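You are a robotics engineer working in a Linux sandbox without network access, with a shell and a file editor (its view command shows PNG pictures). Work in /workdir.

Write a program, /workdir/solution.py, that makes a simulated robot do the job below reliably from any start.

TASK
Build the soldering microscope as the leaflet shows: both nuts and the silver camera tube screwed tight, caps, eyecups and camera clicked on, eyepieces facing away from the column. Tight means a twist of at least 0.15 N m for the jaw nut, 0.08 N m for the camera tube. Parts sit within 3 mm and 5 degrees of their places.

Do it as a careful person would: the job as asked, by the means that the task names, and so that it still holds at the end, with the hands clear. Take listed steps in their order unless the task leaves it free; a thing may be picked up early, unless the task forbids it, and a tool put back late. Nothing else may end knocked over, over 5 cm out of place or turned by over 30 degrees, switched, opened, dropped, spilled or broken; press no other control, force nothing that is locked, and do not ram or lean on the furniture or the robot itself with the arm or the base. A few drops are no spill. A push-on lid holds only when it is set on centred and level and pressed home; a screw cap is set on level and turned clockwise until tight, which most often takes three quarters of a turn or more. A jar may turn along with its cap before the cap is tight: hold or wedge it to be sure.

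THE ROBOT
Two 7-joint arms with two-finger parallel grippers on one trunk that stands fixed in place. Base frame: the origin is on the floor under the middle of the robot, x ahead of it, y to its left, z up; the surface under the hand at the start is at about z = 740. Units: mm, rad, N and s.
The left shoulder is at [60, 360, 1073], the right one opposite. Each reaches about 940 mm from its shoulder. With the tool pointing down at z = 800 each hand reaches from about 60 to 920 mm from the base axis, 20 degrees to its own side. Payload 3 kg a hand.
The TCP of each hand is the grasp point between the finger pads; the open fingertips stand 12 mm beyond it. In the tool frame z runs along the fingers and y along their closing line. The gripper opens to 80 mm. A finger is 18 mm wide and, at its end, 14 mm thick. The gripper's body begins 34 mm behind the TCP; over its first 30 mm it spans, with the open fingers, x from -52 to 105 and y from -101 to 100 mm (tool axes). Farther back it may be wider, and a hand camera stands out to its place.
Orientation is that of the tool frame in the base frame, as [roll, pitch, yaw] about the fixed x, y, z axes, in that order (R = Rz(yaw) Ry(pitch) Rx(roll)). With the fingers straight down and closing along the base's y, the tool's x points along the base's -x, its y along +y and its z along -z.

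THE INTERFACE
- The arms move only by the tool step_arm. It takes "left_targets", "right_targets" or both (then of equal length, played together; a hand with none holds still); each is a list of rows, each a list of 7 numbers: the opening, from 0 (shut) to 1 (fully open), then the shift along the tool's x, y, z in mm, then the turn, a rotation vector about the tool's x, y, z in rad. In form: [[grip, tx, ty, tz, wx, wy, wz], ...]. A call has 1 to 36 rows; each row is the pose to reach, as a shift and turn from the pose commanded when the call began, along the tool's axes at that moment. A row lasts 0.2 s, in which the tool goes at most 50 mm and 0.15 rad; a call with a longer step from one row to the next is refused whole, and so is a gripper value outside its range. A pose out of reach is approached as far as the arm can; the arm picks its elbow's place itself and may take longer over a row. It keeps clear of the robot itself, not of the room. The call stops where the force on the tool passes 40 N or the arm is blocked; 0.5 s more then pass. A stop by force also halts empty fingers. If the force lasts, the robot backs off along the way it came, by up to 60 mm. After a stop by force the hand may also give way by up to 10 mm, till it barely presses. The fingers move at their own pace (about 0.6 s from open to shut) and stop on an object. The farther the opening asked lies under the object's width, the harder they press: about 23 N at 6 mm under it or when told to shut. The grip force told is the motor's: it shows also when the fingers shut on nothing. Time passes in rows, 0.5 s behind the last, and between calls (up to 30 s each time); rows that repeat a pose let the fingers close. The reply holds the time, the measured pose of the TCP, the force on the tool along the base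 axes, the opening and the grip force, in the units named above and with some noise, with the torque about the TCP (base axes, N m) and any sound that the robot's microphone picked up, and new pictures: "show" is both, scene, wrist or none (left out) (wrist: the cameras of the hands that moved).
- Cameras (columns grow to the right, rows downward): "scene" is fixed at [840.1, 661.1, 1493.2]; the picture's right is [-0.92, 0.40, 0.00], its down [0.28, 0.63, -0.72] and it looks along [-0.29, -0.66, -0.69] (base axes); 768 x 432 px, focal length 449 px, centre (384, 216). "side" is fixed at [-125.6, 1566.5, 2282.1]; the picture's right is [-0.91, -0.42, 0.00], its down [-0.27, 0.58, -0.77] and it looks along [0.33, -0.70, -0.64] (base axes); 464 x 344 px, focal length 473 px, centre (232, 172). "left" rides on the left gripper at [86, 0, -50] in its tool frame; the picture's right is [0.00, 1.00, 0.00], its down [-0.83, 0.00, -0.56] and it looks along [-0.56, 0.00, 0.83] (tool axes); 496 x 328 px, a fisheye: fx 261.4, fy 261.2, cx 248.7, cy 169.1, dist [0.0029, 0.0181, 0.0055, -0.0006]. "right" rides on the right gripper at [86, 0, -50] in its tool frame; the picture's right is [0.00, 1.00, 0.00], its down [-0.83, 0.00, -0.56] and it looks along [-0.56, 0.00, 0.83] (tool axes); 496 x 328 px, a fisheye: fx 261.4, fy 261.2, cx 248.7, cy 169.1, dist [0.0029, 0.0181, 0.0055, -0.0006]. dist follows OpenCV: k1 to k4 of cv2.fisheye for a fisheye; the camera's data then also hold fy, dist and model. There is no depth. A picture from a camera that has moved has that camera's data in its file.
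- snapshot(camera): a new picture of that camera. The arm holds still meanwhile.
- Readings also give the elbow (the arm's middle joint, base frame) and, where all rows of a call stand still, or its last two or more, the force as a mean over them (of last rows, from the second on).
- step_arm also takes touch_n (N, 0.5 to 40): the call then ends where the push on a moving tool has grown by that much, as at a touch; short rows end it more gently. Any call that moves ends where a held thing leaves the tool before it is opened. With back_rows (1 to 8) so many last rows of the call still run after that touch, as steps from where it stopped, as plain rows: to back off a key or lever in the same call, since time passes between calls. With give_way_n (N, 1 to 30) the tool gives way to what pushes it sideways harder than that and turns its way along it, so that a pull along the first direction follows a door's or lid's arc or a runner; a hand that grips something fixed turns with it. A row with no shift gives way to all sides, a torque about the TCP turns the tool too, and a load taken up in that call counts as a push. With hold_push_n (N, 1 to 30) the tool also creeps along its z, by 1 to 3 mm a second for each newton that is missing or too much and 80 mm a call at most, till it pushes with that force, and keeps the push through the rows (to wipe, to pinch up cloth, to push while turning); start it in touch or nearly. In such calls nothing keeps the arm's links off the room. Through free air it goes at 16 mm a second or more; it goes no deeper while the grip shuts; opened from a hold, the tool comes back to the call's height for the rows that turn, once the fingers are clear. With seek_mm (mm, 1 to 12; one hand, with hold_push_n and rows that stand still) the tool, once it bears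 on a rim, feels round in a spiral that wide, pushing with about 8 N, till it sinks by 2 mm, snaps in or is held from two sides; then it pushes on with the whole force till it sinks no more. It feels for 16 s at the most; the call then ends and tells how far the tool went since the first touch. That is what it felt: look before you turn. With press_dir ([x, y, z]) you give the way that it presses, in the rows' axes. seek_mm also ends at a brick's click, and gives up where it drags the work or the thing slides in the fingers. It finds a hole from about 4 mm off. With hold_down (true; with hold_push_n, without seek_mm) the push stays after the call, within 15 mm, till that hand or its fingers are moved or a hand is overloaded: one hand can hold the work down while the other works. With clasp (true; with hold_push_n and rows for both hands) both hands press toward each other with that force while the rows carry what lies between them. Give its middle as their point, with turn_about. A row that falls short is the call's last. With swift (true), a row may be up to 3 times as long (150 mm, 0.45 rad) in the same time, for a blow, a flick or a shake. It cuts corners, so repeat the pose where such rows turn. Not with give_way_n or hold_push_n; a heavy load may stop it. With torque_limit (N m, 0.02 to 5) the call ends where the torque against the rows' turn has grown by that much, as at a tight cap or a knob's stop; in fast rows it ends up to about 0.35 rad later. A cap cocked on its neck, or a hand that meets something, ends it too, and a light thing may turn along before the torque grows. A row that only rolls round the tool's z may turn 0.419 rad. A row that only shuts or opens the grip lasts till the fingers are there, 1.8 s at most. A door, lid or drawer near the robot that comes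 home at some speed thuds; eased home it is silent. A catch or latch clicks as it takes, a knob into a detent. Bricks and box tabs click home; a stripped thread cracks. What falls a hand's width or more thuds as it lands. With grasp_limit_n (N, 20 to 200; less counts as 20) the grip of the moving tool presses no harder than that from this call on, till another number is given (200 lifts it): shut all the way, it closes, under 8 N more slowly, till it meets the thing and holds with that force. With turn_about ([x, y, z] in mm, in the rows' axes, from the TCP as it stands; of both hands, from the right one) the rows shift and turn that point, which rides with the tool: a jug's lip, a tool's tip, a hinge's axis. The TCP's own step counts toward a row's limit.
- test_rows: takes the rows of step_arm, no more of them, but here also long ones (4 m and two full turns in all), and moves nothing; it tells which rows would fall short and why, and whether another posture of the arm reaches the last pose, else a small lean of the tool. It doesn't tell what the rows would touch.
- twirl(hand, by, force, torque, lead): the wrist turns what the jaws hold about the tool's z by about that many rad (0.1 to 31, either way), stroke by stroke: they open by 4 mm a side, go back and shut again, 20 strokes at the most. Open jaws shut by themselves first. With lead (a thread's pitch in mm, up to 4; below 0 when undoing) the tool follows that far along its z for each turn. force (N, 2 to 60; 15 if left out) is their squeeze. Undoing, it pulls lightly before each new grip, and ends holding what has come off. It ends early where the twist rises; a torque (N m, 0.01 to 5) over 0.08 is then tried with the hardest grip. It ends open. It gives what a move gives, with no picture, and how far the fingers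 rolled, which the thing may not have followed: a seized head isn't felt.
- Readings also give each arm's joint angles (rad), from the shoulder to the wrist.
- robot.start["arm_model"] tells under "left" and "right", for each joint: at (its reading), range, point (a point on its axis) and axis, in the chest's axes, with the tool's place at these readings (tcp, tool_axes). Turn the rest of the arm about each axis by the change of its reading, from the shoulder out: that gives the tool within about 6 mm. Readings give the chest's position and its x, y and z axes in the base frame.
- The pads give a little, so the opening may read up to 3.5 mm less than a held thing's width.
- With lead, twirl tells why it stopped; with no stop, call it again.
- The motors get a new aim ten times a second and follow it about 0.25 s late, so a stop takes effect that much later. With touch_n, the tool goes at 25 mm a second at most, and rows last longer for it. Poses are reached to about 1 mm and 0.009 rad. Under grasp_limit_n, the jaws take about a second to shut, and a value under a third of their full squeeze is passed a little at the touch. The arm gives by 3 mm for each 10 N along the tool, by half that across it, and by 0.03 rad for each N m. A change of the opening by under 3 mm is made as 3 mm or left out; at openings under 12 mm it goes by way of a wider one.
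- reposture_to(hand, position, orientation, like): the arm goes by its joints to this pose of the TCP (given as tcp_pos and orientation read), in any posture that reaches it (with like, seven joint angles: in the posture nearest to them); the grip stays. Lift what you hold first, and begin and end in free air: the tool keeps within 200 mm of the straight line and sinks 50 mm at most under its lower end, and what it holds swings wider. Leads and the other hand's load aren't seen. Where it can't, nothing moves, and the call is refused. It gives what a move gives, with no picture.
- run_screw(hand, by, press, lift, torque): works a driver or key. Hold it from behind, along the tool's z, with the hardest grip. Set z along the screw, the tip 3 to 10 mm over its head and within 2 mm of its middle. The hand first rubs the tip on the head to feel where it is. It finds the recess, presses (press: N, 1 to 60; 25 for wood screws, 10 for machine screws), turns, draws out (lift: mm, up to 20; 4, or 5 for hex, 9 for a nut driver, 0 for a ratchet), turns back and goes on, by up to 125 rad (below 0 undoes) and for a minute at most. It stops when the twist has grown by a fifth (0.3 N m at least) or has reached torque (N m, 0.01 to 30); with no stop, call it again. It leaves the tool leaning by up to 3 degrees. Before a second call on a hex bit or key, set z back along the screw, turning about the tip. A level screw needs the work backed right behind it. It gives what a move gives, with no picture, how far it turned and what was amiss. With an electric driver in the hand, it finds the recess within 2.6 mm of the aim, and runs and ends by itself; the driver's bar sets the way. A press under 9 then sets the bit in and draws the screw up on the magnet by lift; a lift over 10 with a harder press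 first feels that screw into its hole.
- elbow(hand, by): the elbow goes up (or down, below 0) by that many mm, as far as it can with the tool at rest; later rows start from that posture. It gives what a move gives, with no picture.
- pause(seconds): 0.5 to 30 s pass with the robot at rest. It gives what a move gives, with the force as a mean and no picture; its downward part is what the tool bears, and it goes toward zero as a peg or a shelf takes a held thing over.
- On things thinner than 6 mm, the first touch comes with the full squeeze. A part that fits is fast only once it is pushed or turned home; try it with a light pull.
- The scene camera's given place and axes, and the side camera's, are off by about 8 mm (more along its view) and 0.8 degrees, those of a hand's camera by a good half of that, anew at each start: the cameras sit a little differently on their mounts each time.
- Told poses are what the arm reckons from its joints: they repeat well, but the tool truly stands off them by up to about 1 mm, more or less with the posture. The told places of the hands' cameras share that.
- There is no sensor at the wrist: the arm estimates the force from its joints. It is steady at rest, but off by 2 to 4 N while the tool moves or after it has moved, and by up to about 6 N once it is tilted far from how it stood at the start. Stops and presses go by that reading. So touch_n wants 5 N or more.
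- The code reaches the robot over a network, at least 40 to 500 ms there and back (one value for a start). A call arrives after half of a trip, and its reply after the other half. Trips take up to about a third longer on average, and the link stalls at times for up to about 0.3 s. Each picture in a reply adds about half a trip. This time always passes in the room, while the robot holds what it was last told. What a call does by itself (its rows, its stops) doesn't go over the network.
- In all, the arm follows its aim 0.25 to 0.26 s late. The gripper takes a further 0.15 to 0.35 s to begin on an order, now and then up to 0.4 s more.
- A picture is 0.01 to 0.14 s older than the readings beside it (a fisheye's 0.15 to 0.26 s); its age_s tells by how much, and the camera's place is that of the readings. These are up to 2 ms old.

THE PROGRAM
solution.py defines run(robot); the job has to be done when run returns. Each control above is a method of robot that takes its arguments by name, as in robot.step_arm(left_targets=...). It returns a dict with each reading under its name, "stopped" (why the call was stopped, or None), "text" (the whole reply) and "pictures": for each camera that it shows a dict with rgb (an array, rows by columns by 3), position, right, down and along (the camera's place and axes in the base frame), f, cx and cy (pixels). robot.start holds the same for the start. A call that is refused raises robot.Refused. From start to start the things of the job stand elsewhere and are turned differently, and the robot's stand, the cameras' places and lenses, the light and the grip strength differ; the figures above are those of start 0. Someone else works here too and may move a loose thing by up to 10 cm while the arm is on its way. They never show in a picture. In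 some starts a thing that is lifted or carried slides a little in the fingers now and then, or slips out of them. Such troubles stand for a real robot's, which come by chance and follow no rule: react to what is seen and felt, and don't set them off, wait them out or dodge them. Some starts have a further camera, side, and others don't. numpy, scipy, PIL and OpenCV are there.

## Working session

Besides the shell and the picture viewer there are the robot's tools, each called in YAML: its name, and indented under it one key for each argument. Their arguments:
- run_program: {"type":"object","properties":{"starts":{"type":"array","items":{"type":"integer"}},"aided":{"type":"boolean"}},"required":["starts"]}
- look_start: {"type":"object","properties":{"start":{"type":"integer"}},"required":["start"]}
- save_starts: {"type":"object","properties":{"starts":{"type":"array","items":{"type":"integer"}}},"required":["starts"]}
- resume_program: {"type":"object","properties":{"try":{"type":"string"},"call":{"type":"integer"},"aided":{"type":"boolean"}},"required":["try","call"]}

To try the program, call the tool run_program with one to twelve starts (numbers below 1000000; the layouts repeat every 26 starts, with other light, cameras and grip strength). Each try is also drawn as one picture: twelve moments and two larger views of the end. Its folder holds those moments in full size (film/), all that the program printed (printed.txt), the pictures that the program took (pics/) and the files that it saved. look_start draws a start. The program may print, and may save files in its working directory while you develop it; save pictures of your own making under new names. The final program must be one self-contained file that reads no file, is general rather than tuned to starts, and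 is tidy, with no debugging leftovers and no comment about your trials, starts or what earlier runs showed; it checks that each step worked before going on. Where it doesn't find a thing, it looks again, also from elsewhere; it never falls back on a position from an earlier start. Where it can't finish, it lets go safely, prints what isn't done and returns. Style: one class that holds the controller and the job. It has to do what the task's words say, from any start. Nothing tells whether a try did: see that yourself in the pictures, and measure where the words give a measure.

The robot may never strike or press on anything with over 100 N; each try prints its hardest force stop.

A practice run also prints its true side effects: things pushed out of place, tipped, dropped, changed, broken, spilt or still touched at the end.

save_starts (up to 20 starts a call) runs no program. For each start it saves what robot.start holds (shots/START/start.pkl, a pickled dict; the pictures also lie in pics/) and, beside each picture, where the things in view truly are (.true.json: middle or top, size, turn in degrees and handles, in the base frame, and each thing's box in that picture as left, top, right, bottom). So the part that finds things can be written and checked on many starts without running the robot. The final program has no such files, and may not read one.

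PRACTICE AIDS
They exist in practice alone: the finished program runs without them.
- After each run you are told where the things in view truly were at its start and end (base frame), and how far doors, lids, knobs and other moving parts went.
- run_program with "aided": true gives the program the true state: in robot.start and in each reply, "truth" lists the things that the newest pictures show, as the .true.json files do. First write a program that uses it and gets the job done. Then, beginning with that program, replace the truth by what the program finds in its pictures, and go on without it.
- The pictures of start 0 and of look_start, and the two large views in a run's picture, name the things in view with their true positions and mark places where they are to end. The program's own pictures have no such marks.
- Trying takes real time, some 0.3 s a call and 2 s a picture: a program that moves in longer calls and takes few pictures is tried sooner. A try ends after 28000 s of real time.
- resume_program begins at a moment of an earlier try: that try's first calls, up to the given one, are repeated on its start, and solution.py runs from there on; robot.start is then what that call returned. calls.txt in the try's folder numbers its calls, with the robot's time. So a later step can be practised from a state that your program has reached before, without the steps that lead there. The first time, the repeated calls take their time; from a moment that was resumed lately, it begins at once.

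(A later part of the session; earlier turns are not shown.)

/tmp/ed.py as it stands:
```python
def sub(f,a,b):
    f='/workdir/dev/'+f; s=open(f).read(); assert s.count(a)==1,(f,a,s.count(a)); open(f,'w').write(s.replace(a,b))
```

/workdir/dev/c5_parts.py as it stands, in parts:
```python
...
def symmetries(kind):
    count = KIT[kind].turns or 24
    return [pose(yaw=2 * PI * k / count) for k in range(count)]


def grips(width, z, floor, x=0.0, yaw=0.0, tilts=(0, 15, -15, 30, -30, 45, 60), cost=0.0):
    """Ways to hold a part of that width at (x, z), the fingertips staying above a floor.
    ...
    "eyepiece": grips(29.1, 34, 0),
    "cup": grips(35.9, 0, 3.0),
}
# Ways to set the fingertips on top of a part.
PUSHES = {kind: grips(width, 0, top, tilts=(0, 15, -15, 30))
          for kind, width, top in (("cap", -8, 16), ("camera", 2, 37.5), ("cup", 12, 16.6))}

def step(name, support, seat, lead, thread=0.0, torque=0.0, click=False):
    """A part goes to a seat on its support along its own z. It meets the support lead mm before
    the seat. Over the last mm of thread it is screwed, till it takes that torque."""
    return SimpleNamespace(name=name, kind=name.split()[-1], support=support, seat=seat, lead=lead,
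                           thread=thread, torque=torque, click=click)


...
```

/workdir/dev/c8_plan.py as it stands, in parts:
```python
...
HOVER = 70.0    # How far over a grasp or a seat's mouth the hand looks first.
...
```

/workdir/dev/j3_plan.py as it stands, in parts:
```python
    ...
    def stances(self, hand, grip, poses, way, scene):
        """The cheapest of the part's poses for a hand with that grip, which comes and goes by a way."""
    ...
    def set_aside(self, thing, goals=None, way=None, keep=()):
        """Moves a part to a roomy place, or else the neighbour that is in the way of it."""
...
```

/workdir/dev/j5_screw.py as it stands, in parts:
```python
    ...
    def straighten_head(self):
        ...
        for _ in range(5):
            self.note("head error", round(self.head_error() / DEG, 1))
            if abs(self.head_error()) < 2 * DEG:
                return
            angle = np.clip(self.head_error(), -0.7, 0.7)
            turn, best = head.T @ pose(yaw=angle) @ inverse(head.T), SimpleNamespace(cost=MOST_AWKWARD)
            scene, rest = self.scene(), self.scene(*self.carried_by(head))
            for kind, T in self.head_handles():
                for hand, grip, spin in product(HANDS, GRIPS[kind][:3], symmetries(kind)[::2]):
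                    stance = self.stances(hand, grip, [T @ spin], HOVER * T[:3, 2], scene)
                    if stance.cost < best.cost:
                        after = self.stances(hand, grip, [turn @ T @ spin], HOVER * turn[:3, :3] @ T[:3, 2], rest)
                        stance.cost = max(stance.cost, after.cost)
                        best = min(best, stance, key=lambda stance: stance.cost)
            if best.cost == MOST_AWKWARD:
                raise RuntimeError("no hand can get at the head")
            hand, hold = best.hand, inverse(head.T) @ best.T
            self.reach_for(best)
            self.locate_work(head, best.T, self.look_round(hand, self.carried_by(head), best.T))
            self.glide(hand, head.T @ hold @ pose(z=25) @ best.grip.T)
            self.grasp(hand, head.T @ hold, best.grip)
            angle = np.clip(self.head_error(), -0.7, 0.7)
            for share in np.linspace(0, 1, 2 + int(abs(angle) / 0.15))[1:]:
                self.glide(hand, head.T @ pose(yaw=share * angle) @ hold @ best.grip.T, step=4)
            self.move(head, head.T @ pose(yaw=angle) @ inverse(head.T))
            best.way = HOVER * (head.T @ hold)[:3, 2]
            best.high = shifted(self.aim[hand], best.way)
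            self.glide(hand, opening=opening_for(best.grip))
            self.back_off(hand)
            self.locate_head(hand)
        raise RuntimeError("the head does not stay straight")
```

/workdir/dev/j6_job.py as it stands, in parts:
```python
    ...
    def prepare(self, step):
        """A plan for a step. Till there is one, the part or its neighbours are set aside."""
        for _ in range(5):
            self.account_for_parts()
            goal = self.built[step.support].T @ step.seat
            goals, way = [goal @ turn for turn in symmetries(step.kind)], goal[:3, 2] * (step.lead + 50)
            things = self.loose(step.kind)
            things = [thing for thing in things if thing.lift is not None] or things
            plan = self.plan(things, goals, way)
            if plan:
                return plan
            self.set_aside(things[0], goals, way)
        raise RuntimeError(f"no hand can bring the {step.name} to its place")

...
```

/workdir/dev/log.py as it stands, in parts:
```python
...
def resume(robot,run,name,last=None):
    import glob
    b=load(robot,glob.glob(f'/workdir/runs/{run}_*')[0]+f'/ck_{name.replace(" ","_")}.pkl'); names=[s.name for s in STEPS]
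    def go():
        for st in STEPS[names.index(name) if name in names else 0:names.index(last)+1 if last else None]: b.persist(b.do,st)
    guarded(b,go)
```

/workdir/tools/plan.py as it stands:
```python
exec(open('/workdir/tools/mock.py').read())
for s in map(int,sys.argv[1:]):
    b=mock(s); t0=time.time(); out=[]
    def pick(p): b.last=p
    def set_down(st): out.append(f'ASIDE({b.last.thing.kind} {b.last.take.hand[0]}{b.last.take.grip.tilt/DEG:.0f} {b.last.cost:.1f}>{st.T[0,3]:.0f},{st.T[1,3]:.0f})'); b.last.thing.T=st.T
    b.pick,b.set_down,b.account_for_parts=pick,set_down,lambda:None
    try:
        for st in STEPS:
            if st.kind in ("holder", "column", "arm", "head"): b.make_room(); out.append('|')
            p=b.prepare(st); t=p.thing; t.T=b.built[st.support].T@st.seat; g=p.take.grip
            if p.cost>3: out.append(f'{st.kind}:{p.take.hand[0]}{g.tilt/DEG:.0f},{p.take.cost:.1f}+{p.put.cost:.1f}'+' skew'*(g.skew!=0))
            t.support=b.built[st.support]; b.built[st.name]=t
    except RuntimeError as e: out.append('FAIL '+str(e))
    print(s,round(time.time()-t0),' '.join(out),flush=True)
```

resume_program:
  try: "022_start0"
  call: 579

```text
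start 0: the program ran to its end; ended at 1482 s after 68 calls; force stops 0; side effects: none; picture: runs/024_start0/film.png
truly, at the start (base frame, mm): microscope base middle [581.0, -29.0, 775.0], turned -87.0 degrees; board holder middle [540.0, 263.0, 758.0], turned 55.0 degrees; phone circuit board middle [411.0, 151.0, 754.0], turned -99.0 degrees; holder jaw middle [541.0, 398.0, 745.0], turned 149.0 degrees; holder jaw middle [562.0, 145.0, 745.0], turned -2.0 degrees; square column middle [672.0, 153.0, 845.0], turned -84.0 degrees; height sleeve middle [376.0, -44.0, 775.0], turned -113.0 degrees; focus arm middle [817.0, 225.0, 769.0], turned 118.0 degrees; ring light middle [663.0, -347.0, 758.0], turned -34.0 degrees; objective lens middle [523.0, -427.0, 754.0], turned -87.0 degrees; microscope head middle [659.0, -211.0, 806.0], turned -75.0 degrees; eyepiece middle [780.0, 29.0, 763.0], turned -21.0 degrees; eyepiece middle [407.0, -263.0, 763.0], turned -179.0 degrees; jaw nut middle [565.0, -313.0, 747.0], turned 55.0 degrees; jaw nut middle [456.0, -268.0, 747.0], turned -110.0 degrees; column cap middle [493.0, 129.0, 748.0], turned 97.0 degrees
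truly, at the end (base frame, mm): microscope base middle [581.0, -29.0, 775.0], turned -87.0 degrees; board holder middle [556.0, -30.0, 778.0], turned -87.0 degrees; phone circuit board middle [556.0, -31.0, 780.0], turned -87.0 degrees; holder jaw middle [558.0, -73.0, 785.0], turned -88.0 degrees; holder jaw middle [553.0, 13.0, 785.0], turned 94.0 degrees; square column middle [665.0, -25.0, 860.0], turned -87.0 degrees; height sleeve middle [666.0, -25.0, 845.0], turned -168.0 degrees; focus arm middle [602.0, -28.0, 908.0], turned -87.0 degrees; ring light middle [556.0, -30.0, 886.0], turned 131.0 degrees; objective lens middle [556.0, -29.0, 901.0], turned -19.0 degrees; microscope head middle [544.0, -29.0, 956.0], turned -89.0 degrees; eyepiece middle [503.0, 1.0, 1012.0], turned -93.0 degrees; eyepiece middle [504.0, -61.0, 1012.0], turned 165.0 degrees; jaw nut middle [553.0, 17.0, 801.0], turned -173.0 degrees; jaw nut middle [558.0, -77.0, 798.0], turned -19.0 degrees; column cap middle [664.0, -25.0, 956.0], turned -177.0 degrees
#579 pick cup [ 543.96 -207.27  739.71] right 0 [ 0.  0. 15.] 0.0 0.4 0.1; #603 inserted True [ 0.04 -0.87 -0.73 -0.08 -0.32 -0.01] ['heard: snap']; #610 off first cup True [-0.32 -0.16  0.53 -0.08  0.13  0.  ]; #610 pick cup [ 474.65 -187.49  739.78] right 0 [ 0.  0. 15.] 0.0 0.5 0.1; #636 inserted True [ 1.95 -0.36 -0.32  0.02 -0.55  0.13] ['heard: snap']; #643 off second cup True [ 1.51  2.81 -0.38 -0.51  0.38  0.  ]; #647 head error 1.4
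calls 647 clock 1481.7 cpu 27
```

```bash
cd /workdir; python - <<'E'
exec(open('/workdir/tools/ed.py').read())
sub('c5_parts.py','''"cup": grips(35.9, 0, 3.0),''','''"cup": grips(35.9, 0, 3.0) + grips(35.9, 20, 0, tilts=(52,)),''')
sub('c5_parts.py','''tilts=(0, 15, -15, 30))
          for''','''tilts=(0, 15, -15, 30, 52))
          for''')
sub('j6_job.py','''            goals, way = [goal @ turn for turn in symmetries(step.kind)], goal[:3, 2] * (step.lead + 50)
''','''            goals, axis = [goal @ turn for turn in symmetries(step.kind)], goal[:3, 2]
''')
sub('j6_job.py','''            plan = self.plan(things, goals, way)
            if plan:
                return plan
            self.set_aside(things[0], goals, way)
''','''            for hover in (50, 27):
                plan = self.plan(things, goals, axis * (step.lead + hover))
                if plan:
                    return plan
            self.set_aside(things[0], goals, axis * (step.lead + hover))
''')
sub('j5_screw.py','''GRIPS[kind][:3], symmetries(kind)[::2]):
                    stance = self.stances(hand, grip, [T @ spin], HOVER * T[:3, 2], scene)''','''GRIPS[kind], symmetries(kind)[::2]):
                    stance = self.stances(hand, grip, [T @ spin], 45 * T[:3, 2], scene)''')
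sub('j5_screw.py','''HOVER * turn[:3, :3] @ T[:3, 2], rest)''','''45 * turn[:3, :3] @ T[:3, 2], rest)''')
sub('j5_screw.py','''best.way = HOVER * (head.T @ hold)[:3, 2]''','''best.way = 45 * (head.T @ hold)[:3, 2]''')
E
cat > dev/r1.py <<'E'
def run(robot):
    VERB[0]=True; resume(robot,'010','first nut','second nut')
E
tools/build.sh dev/aid.py dev/log.py dev/r1.py; export OMP_NUM_THREADS=1 OPENBLAS_NUM_THREADS=1; (python tools/plan.py 24 > /tmp/a.txt 2>&1 &)
```

```text
2062 solution.py
```

resume_program:
  try: "010_start0"
  call: 137

```text
start 0: the program ran to its end; ended at 2271 s after 1033 calls; force stops 0; side effects: none; picture: runs/025_start0/film.png
truly, at the start (base frame, mm): microscope base middle [581.0, -29.0, 775.0], turned -87.0 degrees; board holder middle [540.0, 263.0, 758.0], turned 55.0 degrees; phone circuit board middle [411.0, 151.0, 754.0], turned -99.0 degrees; holder jaw middle [541.0, 398.0, 745.0], turned 149.0 degrees; holder jaw middle [562.0, 145.0, 745.0], turned -2.0 degrees; square column middle [672.0, 153.0, 845.0], turned -84.0 degrees; height sleeve middle [376.0, -44.0, 775.0], turned -113.0 degrees; focus arm middle [817.0, 225.0, 769.0], turned 118.0 degrees; ring light middle [663.0, -347.0, 758.0], turned -34.0 degrees; objective lens middle [523.0, -427.0, 754.0], turned -87.0 degrees; microscope head middle [659.0, -211.0, 806.0], turned -75.0 degrees; eyepiece middle [780.0, 29.0, 763.0], turned -21.0 degrees; eyepiece middle [407.0, -263.0, 763.0], turned -179.0 degrees; jaw nut middle [565.0, -313.0, 747.0], turned 55.0 degrees; jaw nut middle [456.0, -268.0, 747.0], turned -110.0 degrees; column cap middle [493.0, 129.0, 748.0], turned 97.0 degrees
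truly, at the end (base frame, mm): microscope base middle [581.0, -29.0, 775.0], turned -87.0 degrees; board holder middle [557.0, -30.0, 778.0], turned -87.0 degrees; phone circuit board middle [557.0, -30.0, 780.0], turned -87.0 degrees; holder jaw middle [559.0, -74.0, 785.0], turned -87.0 degrees; holder jaw middle [555.0, 13.0, 785.0], turned 92.0 degrees; square column middle [672.0, 153.0, 845.0], turned -84.0 degrees; height sleeve middle [376.0, -44.0, 775.0], turned -113.0 degrees; focus arm middle [817.0, 225.0, 769.0], turned 118.0 degrees; ring light middle [663.0, -347.0, 758.0], turned -34.0 degrees; objective lens middle [523.0, -427.0, 754.0], turned -87.0 degrees; microscope head middle [659.0, -211.0, 806.0], turned -75.0 degrees; eyepiece middle [780.0, 29.0, 763.0], turned -21.0 degrees; eyepiece middle [407.0, -263.0, 763.0], turned -179.0 degrees; jaw nut middle [565.0, -313.0, 747.0], turned 55.0 degrees; jaw nut middle [555.0, -32.0, 789.0], turned -121.0 degrees; column cap middle [493.0, 129.0, 748.0], turned 97.0 degrees
2050, in guarded
    try: f()
         ~^^
  File "solution.py", line 2059, in go
    for st in STEPS[names.index(name) if name in names else 0:names.index(last)+1 if last else None]: b.persist(b.do,st)
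                                                                                                      ~~~~~~~~~^^^^^^^^^
  File "solution.py", line 2021, in new
    r=old(self,*a,**k)
  File "solution.py", line 1914, in persist
    return action(*arguments)
  File "solution.py", line 1944, in do
    self.screw(step)
    ~~~~~~~~~~^^^^^^
  File "solution.py", line 1806, in screw
    raise RuntimeError("it does not get tight")
RuntimeError: it does not get tight
.9; #990 stroke 46.6 0.0 15.9; #993 stroke 47.0 -0.03 15.9; #996 stroke 47.4 0.01 15.9; #999 stroke 47.8 -0.01 15.9; #1002 stroke 48.2 0.02 15.9; #1002 TROUBLE it does not get tight; #1011 screw right 0.0 -0.3 1.7; #1014 stroke 2.0 0.06 15.9; #1017 stroke 4.0 0.01 15.9; #1020 stroke 6.0 -0.01 15.9; #1023 stroke 8.0 0.07 15.9; #1026 stroke 10.0 -0.02 15.9; #1029 stroke 12.0 -0.01 15.9; #1032 stroke 14.0 -0.06 15.9; #1035 stroke 16.0 -0.07 15.9; #1038 stroke 18.0 -0.01 15.9; #1041 stroke 20.0 0.0 15.9; #1044 stroke 22.0 0.05 15.9; #1047 stroke 24.0 -0.02 15.9; #1050 stroke 26.0 -0.05 15.9; #1053 stroke 28.0 0.0 15.9; #1056 stroke 30.0 -0.08 15.9; #1059 stroke 32.0 0.01 15.9; #1062 stroke 33.8 -0.07 15.9; #1065 stroke 34.2 0.06 15.9; #1068 stroke 34.6 0.01 15.9; #1071 stroke 35.0 -0.08 15.9; #1074 stroke 35.4 -0.02 15.9; #1077 stroke 35.8 0.05 15.9; #1080 stroke 36.2 -0.08 15.9; #1083 stroke 36.6 0.01 15.9; #1086 stroke 37.0 0.01 15.9; #1089 stroke 37.4 0.0 15.9; #1092 stroke 37.8 0.06 15.9; #1095 stroke 38.2 0.04 15.9; #1098 stroke 38.6 0.08 15.9; #1101 stroke 39.0 0.02 15.9; #1104 stroke 39.4 0.16 15.9; #1107 stroke 39.8 0.03 15.9; #1110 stroke 40.2 -0.04 15.9; #1113 stroke 40.6 0.01 15.9; #1116 stroke 41.0 0.04 15.9; #1119 stroke 41.4 0.0 15.9; #1122 stroke 41.8 -0.01 15.9; #1125 stroke 42.2 0.04 15.9; #1128 stroke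 42.6 -0.02 15.9; #1131 stroke 43.0 0.11 15.9; #1134 stroke 43.4 -0.02 15.9; #1137 stroke 43.8 0.01 15.9; #1140 stroke 44.2 0.03 15.9; #1143 stroke 44.6 0.01 15.9; #1146 stroke 45.0 -0.01 15.9; #1149 stroke 45.4 0.0 15.9; #1152 stroke 45.8 -0.01 15.9; #1155 stroke 46.2 -0.01 15.9; #1158 stroke 46.6 0.03 15.9; #1161 stroke 47.0 0.05 15.9; #1164 stroke 47.4 -0.03 15.9; #1167 stroke 47.8 0.05 15.9; #1170 stroke 48.2 -0.01 15.9; #1170 TROUBLE it does not get tight
calls 1170 clock 2270.6 cpu 34
```

```bash
cd /workdir; ls; ls dev tools; wc -l dev/*.py; cat /tmp/a.txt | tail -30
```

```text
__pycache__
dev
pics
runs
shots
solution.py
start0
tools
view
dev:
aid.py
ba2.pkl
c0_head.py
c1_kin.py
c2_solid.py
c3_view.py
c4_hand.py
c5_parts.py
c6_fit.py
c7_search.py
c8_plan.py
dims.py
e1.py
e2.py
e3.py
e4.py
e5.py
j1_core.py
j2_see.py
j3_plan.py
j4_hands.py
j5_screw.py
j6_job.py
lib0.py
log.py
old
r1.py

tools:
ba.py
build.sh
core.py
crops.py
dimfit.py
ed.py
geo.py
mock.py
mont.py
plan.py
rec.py
refit.py
sv.py
up.py
    14 dev/aid.py
    95 dev/c0_head.py
    81 dev/c1_kin.py
   171 dev/c2_solid.py
   130 dev/c3_view.py
    51 dev/c4_hand.py
   205 dev/c5_parts.py
   127 dev/c6_fit.py
   114 dev/c7_search.py
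    72 dev/c8_plan.py
    52 dev/dims.py
    15 dev/e1.py
    41 dev/e2.py
    58 dev/e3.py
    39 dev/e4.py
    22 dev/e5.py
   217 dev/j1_core.py
   141 dev/j2_see.py
   122 dev/j3_plan.py
   224 dev/j4_hands.py
   141 dev/j5_screw.py
    77 dev/j6_job.py
    41 dev/lib0.py
    78 dev/log.py
     2 dev/r1.py
  2330 total
24 63 | nut:l-15,2.6+0.8 | ASIDE(sleeve l30 0.7>567,275) sleeve:l70,1.6+3.0 | cap:l15,2.4+0.1 skew | eyepiece:l60,2.0+2.7 eyepiece:r60,2.0+2.8 cup:l52,3.7+1.4 cup:r52,2.7+1.6
```

```bash
cd /workdir; cat dev/j4_hands.py dev/j5_screw.py
```

```text
    # ------------------------------------------------------------ close looks

    def with_load(self, view):
        thing = self.held[view.hand]
        if thing is None:
            return view
        return changed_view(view, placed(SHAPES[thing.kind], view.tool @ thing.in_hand))

    def sight(self, things, views, doubt, axes, start=np.eye(4)):
        """Fits things to the views as one body. Its pose is the move that corrects them."""
        return fit(join(*map(solids_of, things)), start, doubt,
                   [self.with_load(view) for view in views], self.scene(*things), axes)

    def carried_by(self, root):
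        """A thing and all that is built on it."""
        return [root, *[t for thing in self.things if thing.support is root for t in self.carried_by(thing)]]

    def move(self, root, T):
        for thing in self.carried_by(root):
            thing.T = rigid(T @ thing.T)

    def locate(self, thing, views, doubt, axes=None):
        """Corrects a thing's pose by close views. Tells whether they show it."""
        item = self.sight([thing], views, doubt, thing.T if axes is None else axes)
        if item.support > FAINT:
            self.move(thing, item.T)
        return item.support > FAINT

    def body_of(self, thing):
        """The head, which turns in its seat, if the thing is built on it, and else the base."""
        return thing if thing.kind in ("head", "base") else self.body_of(thing.support)

    def near(self, support, mouth):
        """The things that are fast to a support round a place."""
        return [thing for thing in self.carried_by(self.body_of(support))
                if distances(solids_of(thing), mouth[:3, 3]) < 40]

    def locate_work(self, support, mouth, views):
        """Corrects the pose of all that is fast to a support by how it looks round a place."""
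        body = self.body_of(support)
        if body.kind == "head":
            doubt, axes = [1.5, 1.5, 0.8, 0.008, 0.008, 0.05], body.T @ pose(z=80)
        else:
            lean = 0.008 if "column" in self.built else 0.001
            doubt, axes = [1.5, 1.5, 0.8, lean, lean, 0.01], mouth
        item = self.sight(self.near(support, mouth), views, doubt, axes)
        if item.support > FAINT:
            self.move(body, item.T)
        return item.support > FAINT

    def look_round(self, hand, things, mouth):
        """A view from where the tool is, and the two nearby that best fix things round a place."""
        first, scene = self.look(hand), self.obstacles(hand)
        solids, others = join(*map(solids_of, things)), self.scene(*things)
        points, start, q = self.riding_points(hand), self.aim[hand], self.joints(hand)
        across = unit(start[:3, 1] - mouth[:3, 2] * (start[:3, 1] @ mouth[:3, 2]))
        options = []
        for sideways in (-55, -20, 20, 55):
            for ahead in (-60, -30, 0, 30, 60):
                T = shifted(start, sideways * across + ahead * np.cross(across, mouth[:3, 2]))
                if carried_clearance(points, np.array([T, (T + start) / 2]), scene).min() > 12:
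                    view = changed_view(self.with_load(first), join(), T @ inverse(start))
                    options.append((T, information(view, solids, others, mouth)))
        known = np.diag(np.array([2, 2, 1, 0.01, 0.01, 0.01]) ** -2.0)
        known += information(self.with_load(first), solids, others, mouth)
        views, usual = [first], self.posture(hand, start, scene, q, 3.0)[0]
        while options and len(views) < 3:
            best = np.argmin([np.linalg.inv(known + gain)[:2, :2].trace() for _, gain in options])
            T, gain = options.pop(best)
            if self.posture(hand, T, scene, q, 3.0)[0] < usual + 1.5:
                if len(views) > 1 and carried_clearance(points, (T + self.aim[hand])[None] / 2, scene)[0] < 12:
                    self.glide(hand, start)
                views.append(self.look(hand, T))
                known += gain
                options = [option for option in options if np.linalg.norm(option[0] - T) > 38]
        self.glide(hand, start)
        return views

    def holds(self, hand):
        """Whether the opening fits the part. A rubber cup gives way, so there it tells nothing."""
        thing = self.held[hand]
        return thing.kind == "cup" or -4 < self.now[hand + "_grip_width"] - thing.origin.grip.width < 3

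    def gauge(self, hand, views):
        """Corrects how the thing sits in the fingers: as before, or slid a little or far."""
        thing, tool = self.held[hand], views[-1].tool
        if not self.holds(hand):
            raise RuntimeError(f"the {thing.kind} is not held")
        riding = [changed_view(view, self.scene(), tool @ inverse(view.tool)) for view in views]
        best, needed = None, FAINT
        for shift, lean in ((0.2, 0.012), (2.5, 0.06), (6.0, 0.15)):
            item = fit(SHAPES[thing.kind], tool @ thing.in_hand, [shift, 0.4, shift, 0.006, lean, 0.006],
                       riding, join(), tool)
            if item.support > needed:
                best, needed = item, 1.15 * item.support
        if best:
            thing.in_hand = inverse(tool) @ best.T

    # ------------------------------------------------------------ taking and putting

    def grasp(self, hand, T, grip):
        """Goes down on a part at that pose and shuts the fingers."""
        goal = T @ grip.T
        self.glide(hand, goal, step=5, touch_n=8)
        if np.linalg.norm(self.tool(hand)[:3, 3] - goal[:3, 3]) > 3:
            raise RuntimeError("the fingers met something")
        self.glide(hand, opening=grip.width - SQUEEZE)

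    def pick(self, plan):
        thing, stance = plan.thing, plan.take
        hand, turn = stance.hand, inverse(thing.T) @ stance.T
        upright = KIT[thing.kind].turns == 0 and abs(thing.T[2, 2]) > 0.7
        self.reach_for(stance)
        views = []
        for height in (stance.way, 25 * unit(stance.way)):
            views.append(self.look(hand, shifted(thing.T @ turn @ stance.grip.T, height)))
            if not self.locate(thing, views, level_doubt(3, 1e-4 if upright else 0.05, 0.7), pose(*thing.T[:3, 3])):
                self.forget(thing, thing.T[:3, 3])
                raise RuntimeError(f"the {thing.kind} is not where it was")
        stance.T = thing.T @ turn
        self.grasp(hand, stance.T, stance.grip)
        thing.origin, thing.in_hand = stance, inverse(self.tool(hand)) @ stance.T
        thing.in_hand[1, 3] = 0
        self.held[hand] = thing
        if not self.holds(hand):
            raise RuntimeError(f"the {thing.kind} is not in the fingers")
        self.back_off(hand)
        self.gauge(hand, [self.look(hand)])

    def ease_off(self, hand, way):
        """Draws back till the tool no longer pushes along a way."""
        push = max(-way @ self.now[hand + "_wrist_force"], 0)
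        self.glide(hand, shifted(self.aim[hand], -way * GIVE * push), step=3, rest=1)
        self.aim[hand] = self.tool(hand)

    def press(self, hand, way, force, **options):
        """Pushes along a way with a force, and eases off again."""
        self.glide(hand, rest=4, hold_push_n=force, press_dir=(way @ self.aim[hand][:3, :3]).tolist(), **options)
        self.ease_off(hand, way)

    def press_home(self, hand, way):
        """Pushes harder and harder till there is a click. Tells whether there was one."""
        for force in (12, 18, 24, 30):
            if not self.clicked():
                self.press(hand, way, force)
        return self.clicked()

    def clicked(self):
        return any("snap" in sound or "click" in sound for sound in self.sounds)

    def lower(self, hand, T, depth):
        """Brings the held part straight to a pose, feeling its way over the last so many mm."""
        goal, way = T @ inverse(self.held[hand].in_hand), unit(self.stance[hand].way)
        self.glide(hand, shifted(goal, way * (depth + 3)), step=8, rest=1)
        goal = self.aim[hand] @ inverse(self.tool(hand)) @ goal
        legs = [(depth - 8, 1.5, 7), (8, 5, 9)] if depth > 22 else []
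        for height, pace, force in [*legs, (-3, 1.5, 7)]:
            if not self.glide(hand, shifted(goal, way * height), step=pace, touch_n=force):
                break

    def release(self, hand, T):
        """Lets go of the part, which is then at that pose, and draws back."""
        thing, self.held[hand] = self.held[hand], None
        thing.T = T
        self.glide(hand, opening=opening_for(self.stance[hand].grip))
        self.back_off(hand)

    def set_down(self, stance):
        hand, thing = stance.hand, self.held[stance.hand]
        self.reach_for(stance)
        self.gauge(hand, [self.look(hand)])
        self.lower(hand, stance.T, 35)
        self.ease_off(hand, -unit(stance.way))
        thing.lift = thing.lift if stance is thing.origin else None
        self.release(hand, stance.T)

    def insert(self, hand, step, seat):
        """Lines the held part up with its seat and puts it in. Tells whether it went far enough."""
        thing, support = self.held[hand], self.built[step.support]

        def mouth():
            return support.T @ seat @ pose(z=step.lead)

        def short():
            return (inverse(support.T @ seat) @ self.tool(hand) @ thing.in_hand)[2, 3] - step.thread

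        views = self.look_round(hand, self.near(support, mouth()), mouth())
        self.gauge(hand, views)
        self.locate_work(support, mouth(), views)
        self.locate(support, views, [0.5, 0.5, 0.3, 0.004, 0.004, 0.008 if KIT[support.kind].turns else 1e-4], mouth())
        way = mouth()[:3, 2]
        self.stance[hand].way = way * np.linalg.norm(self.stance[hand].way)
        self.gauge(hand, [self.look(hand, mouth() @ pose(z=12) @ inverse(thing.in_hand))])
        self.sounds = []
        self.lower(hand, support.T @ seat @ pose(z=step.thread), step.lead - step.thread)
        if short() > 2.5 + 1.5 * step.click:
            self.press(hand, -way, 8, seek_mm=3)
        else:
            self.ease_off(hand, -way)
        if short() > 3 + 2 * step.click:
            return False
        thing.fast = step.click and self.press_home(hand, -way)
        return True

    def put(self, plan, step):
        thing, support, hand = plan.thing, self.built[step.support], plan.put.hand
        seat = inverse(support.T) @ plan.put.T
        self.reach_for(plan.put)
        for _ in range(3):
            if self.insert(hand, step, seat):
                break
            self.back_off(hand)
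        else:
            raise RuntimeError("it does not go on")
        seat, thing.lift = step.seat @ pose(z=step.thread), plan.put.way
        self.release(hand, support.T @ seat)
        views = self.look_round(hand, [thing], thing.T)
        self.locate_work(support, thing.T, views)
        thing.T = support.T @ seat
        seen = self.locate(thing, views, [1.5, 1.5, 2, 0.015, 0.015, 0.02 if KIT[thing.kind].turns else 1e-4])
        self.note("off", step.name, seen, to_twist(inverse(support.T @ seat) @ thing.T) * [1, 1, 1, 57, 57, 57])
        thing.support = support
        self.built[step.name] = thing

    # ------------------------------------------------------------ screwing, pressing and straightening

    def come_over(self, step, options, turns, height):
        """Takes a hand over a built part with one of these grips, and looks where the part is now.

        Returns the stance and the part's pose, as it is to be held, on its support.
        """
        thing, support = self.built[step.name], self.built[step.support]
        seats = [support.T @ step.seat @ pose(z=height) @ turn for turn in turns]
        stance = self.best_stance(options, seats, 55 * seats[0][:3, 2], self.scene(thing))
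        if stance.cost > MOST_AWKWARD:
            raise RuntimeError(f"no hand can get at the {step.name}")
        seat = inverse(support.T) @ stance.T
        self.reach_for(stance)
        self.locate_work(support, thing.T, self.look_round(stance.hand, self.near(support, thing.T), thing.T))
        return stance, seat

    def free_turns(self, hand, T, grip, scene, most):
        """The angles, at most so far apart, between which a hand can turn a part about its z."""
        body, fingers = hand_points(opening_for(grip))
        ends = []
        for sign in (-1, 1):
            angle, q = 0.0, self.joints(hand)
            usual = self.posture(hand, T @ grip.T, scene, q, 1.0)[0]
            while abs(angle) < most:
                tool = T @ pose(yaw=angle + 0.1 * sign) @ grip.T
                cost, q = self.posture(hand, tool, scene, q, 1.0)
                if (cost > usual + 1 or carried_clearance(body, tool[None], scene)[0] < 8
                        or carried_clearance(fingers, tool[None], scene)[0] < 0.5):
                    break
                angle += 0.1 * sign
            ends.append(angle)
        if ends[1] - ends[0] <= most:
            return ends
        middle = np.clip(0, ends[0] + most / 2, ends[1] - most / 2)
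        return middle - most / 2, middle + most / 2

    def screw(self, step):
        """Turns a part down its thread stroke by stroke, till it resists twice running.

        The last strokes are short, and on the tube the pads then lie across the way in which the
        head, which is loose in the objective, drags it along.
        """
        thing, support = self.built[step.name], self.built[step.support]
        turns = [pose(), pose(yaw=PI)] if step.kind == "tube" else symmetries(step.kind)
        stance, seat = self.come_over(step, GRIPS[step.kind], turns, step.thread)
        hand, grip, T = stance.hand, stance.grip, support.T @ seat
        self.glide(hand, T @ pose(z=20) @ grip.T)
        self.glide(hand, T @ grip.T, step=5, touch_n=8)
        low, high = self.free_turns(hand, T, grip, self.scene(thing), 2.8)
        turned, resisted = 0.0, 0
        self.note("screw", hand, grip.tilt / DEG, round(low, 1), round(high, 1))
        while resisted < 2:
            if turned > 2 * PI * step.thread + 12 or high - low < 0.3:
                raise RuntimeError("it does not get tight")
            stroke = min(max(0 if resisted else 2 * PI * step.thread - 2 - turned, 0.4), high - low)
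            start = np.clip(stroke / 2, low + stroke, high)
            T = support.T @ seat @ pose(z=-min(turned / (2 * PI), step.thread))
            self.glide(hand, T @ pose(yaw=start) @ grip.T)
            self.glide(hand, T @ pose(yaw=start - stroke) @ grip.T, opening=grip.width - SQUEEZE)
            twist, width = self.now[hand + "_ft_torque"][2], self.now[hand + "_grip_width"]
            self.glide(hand, opening=opening_for(grip))
            twist -= self.now[hand + "_ft_torque"][2]
            resisted = resisted + 1 if twist > step.torque + 0.02 else 0
            turned += stroke
            self.note("stroke", round(turned, 1), round(twist, 2), width)
        thing.T, thing.fast = support.T @ step.seat, True
        self.glide(hand, opening=grip.width + 4 * JAW_PLAY if step.kind == "tube" else None)
        self.back_off(hand)

    def push_home(self, step):
        """Presses a part with the fingertips till it clicks."""
        thing, support = self.built[step.name], self.built[step.support]
        stance, seat = self.come_over(step, PUSHES[step.kind], symmetries(step.kind), 0)
        hand, T = stance.hand, support.T @ seat
        self.glide(hand, T @ pose(z=9) @ stance.grip.T, step=15)
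        self.sounds = []
        self.glide(hand, T @ pose(z=-3) @ stance.grip.T, step=1.5, touch_n=7)
        thing.fast = self.press_home(hand, -T[:3, 2])
        self.back_off(hand)
        if not thing.fast:
            thing.support = None
            del self.built[step.name]
            raise RuntimeError("it does not click")

    def head_error(self):
        return wrap(heading(self.built["base"].T) - heading(self.built["head"].T))

    def locate_head(self, hand):
        """Finds how far the head has been turned."""
        head = self.built["head"]
        group, top = self.carried_by(head), head.T @ pose(-20, 0, 100)
        views = self.look_round(hand, group, top)
        turns = [head.T @ pose(yaw=yaw) @ inverse(head.T) for yaw in np.arange(-96, 37, 12) * DEG]
        item = max((self.sight(group, views, [1, 1, 0.6, 0.008, 0.008, 0.1], head.T, turn) for turn in turns),
                   key=lambda item: item.support)
        if item.support < HINT:
            raise RuntimeError("the head is not seen")
        self.move(head, item.T)

    def head_handles(self):
        """The kind and pose of the outermost round thing on each eye tube."""
        for name, tube in zip(("first", "second"), EYE_TUBES):
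            outer = self.built.get(name + " cup") or self.built.get(name + " eyepiece")
            yield (outer.kind, outer.T) if outer else ("eyepiece", self.built["head"].T @ tube @ pose(z=-41))

    def straighten_head(self):
        """Turns the head till the eyepieces face away from the column."""
        head = self.built["head"]
        for _ in range(5):
            self.note("head error", round(self.head_error() / DEG, 1))
            if abs(self.head_error()) < 2 * DEG:
                return
            angle = np.clip(self.head_error(), -0.7, 0.7)
            turn, best = head.T @ pose(yaw=angle) @ inverse(head.T), SimpleNamespace(cost=MOST_AWKWARD)
            scene, rest = self.scene(), self.scene(*self.carried_by(head))
            for kind, T in self.head_handles():
                for hand, grip, spin in product(HANDS, GRIPS[kind], symmetries(kind)[::2]):
                    stance = self.stances(hand, grip, [T @ spin], 45 * T[:3, 2], scene)
                    if stance.cost < best.cost:
                        after = self.stances(hand, grip, [turn @ T @ spin], 45 * turn[:3, :3] @ T[:3, 2], rest)
                        stance.cost = max(stance.cost, after.cost)
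                        best = min(best, stance, key=lambda stance: stance.cost)
            if best.cost == MOST_AWKWARD:
                raise RuntimeError("no hand can get at the head")
            hand, hold = best.hand, inverse(head.T) @ best.T
            self.reach_for(best)
            self.locate_work(head, best.T, self.look_round(hand, self.carried_by(head), best.T))
            self.glide(hand, head.T @ hold @ pose(z=25) @ best.grip.T)
            self.grasp(hand, head.T @ hold, best.grip)
            angle = np.clip(self.head_error(), -0.7, 0.7)
            for share in np.linspace(0, 1, 2 + int(abs(angle) / 0.15))[1:]:
                self.glide(hand, head.T @ pose(yaw=share * angle) @ hold @ best.grip.T, step=4)
            self.move(head, head.T @ pose(yaw=angle) @ inverse(head.T))
            best.way = 45 * (head.T @ hold)[:3, 2]
            best.high = shifted(self.aim[hand], best.way)
            self.glide(hand, opening=opening_for(best.grip))
            self.back_off(hand)
            self.locate_head(hand)
        raise RuntimeError("the head does not stay straight")
```

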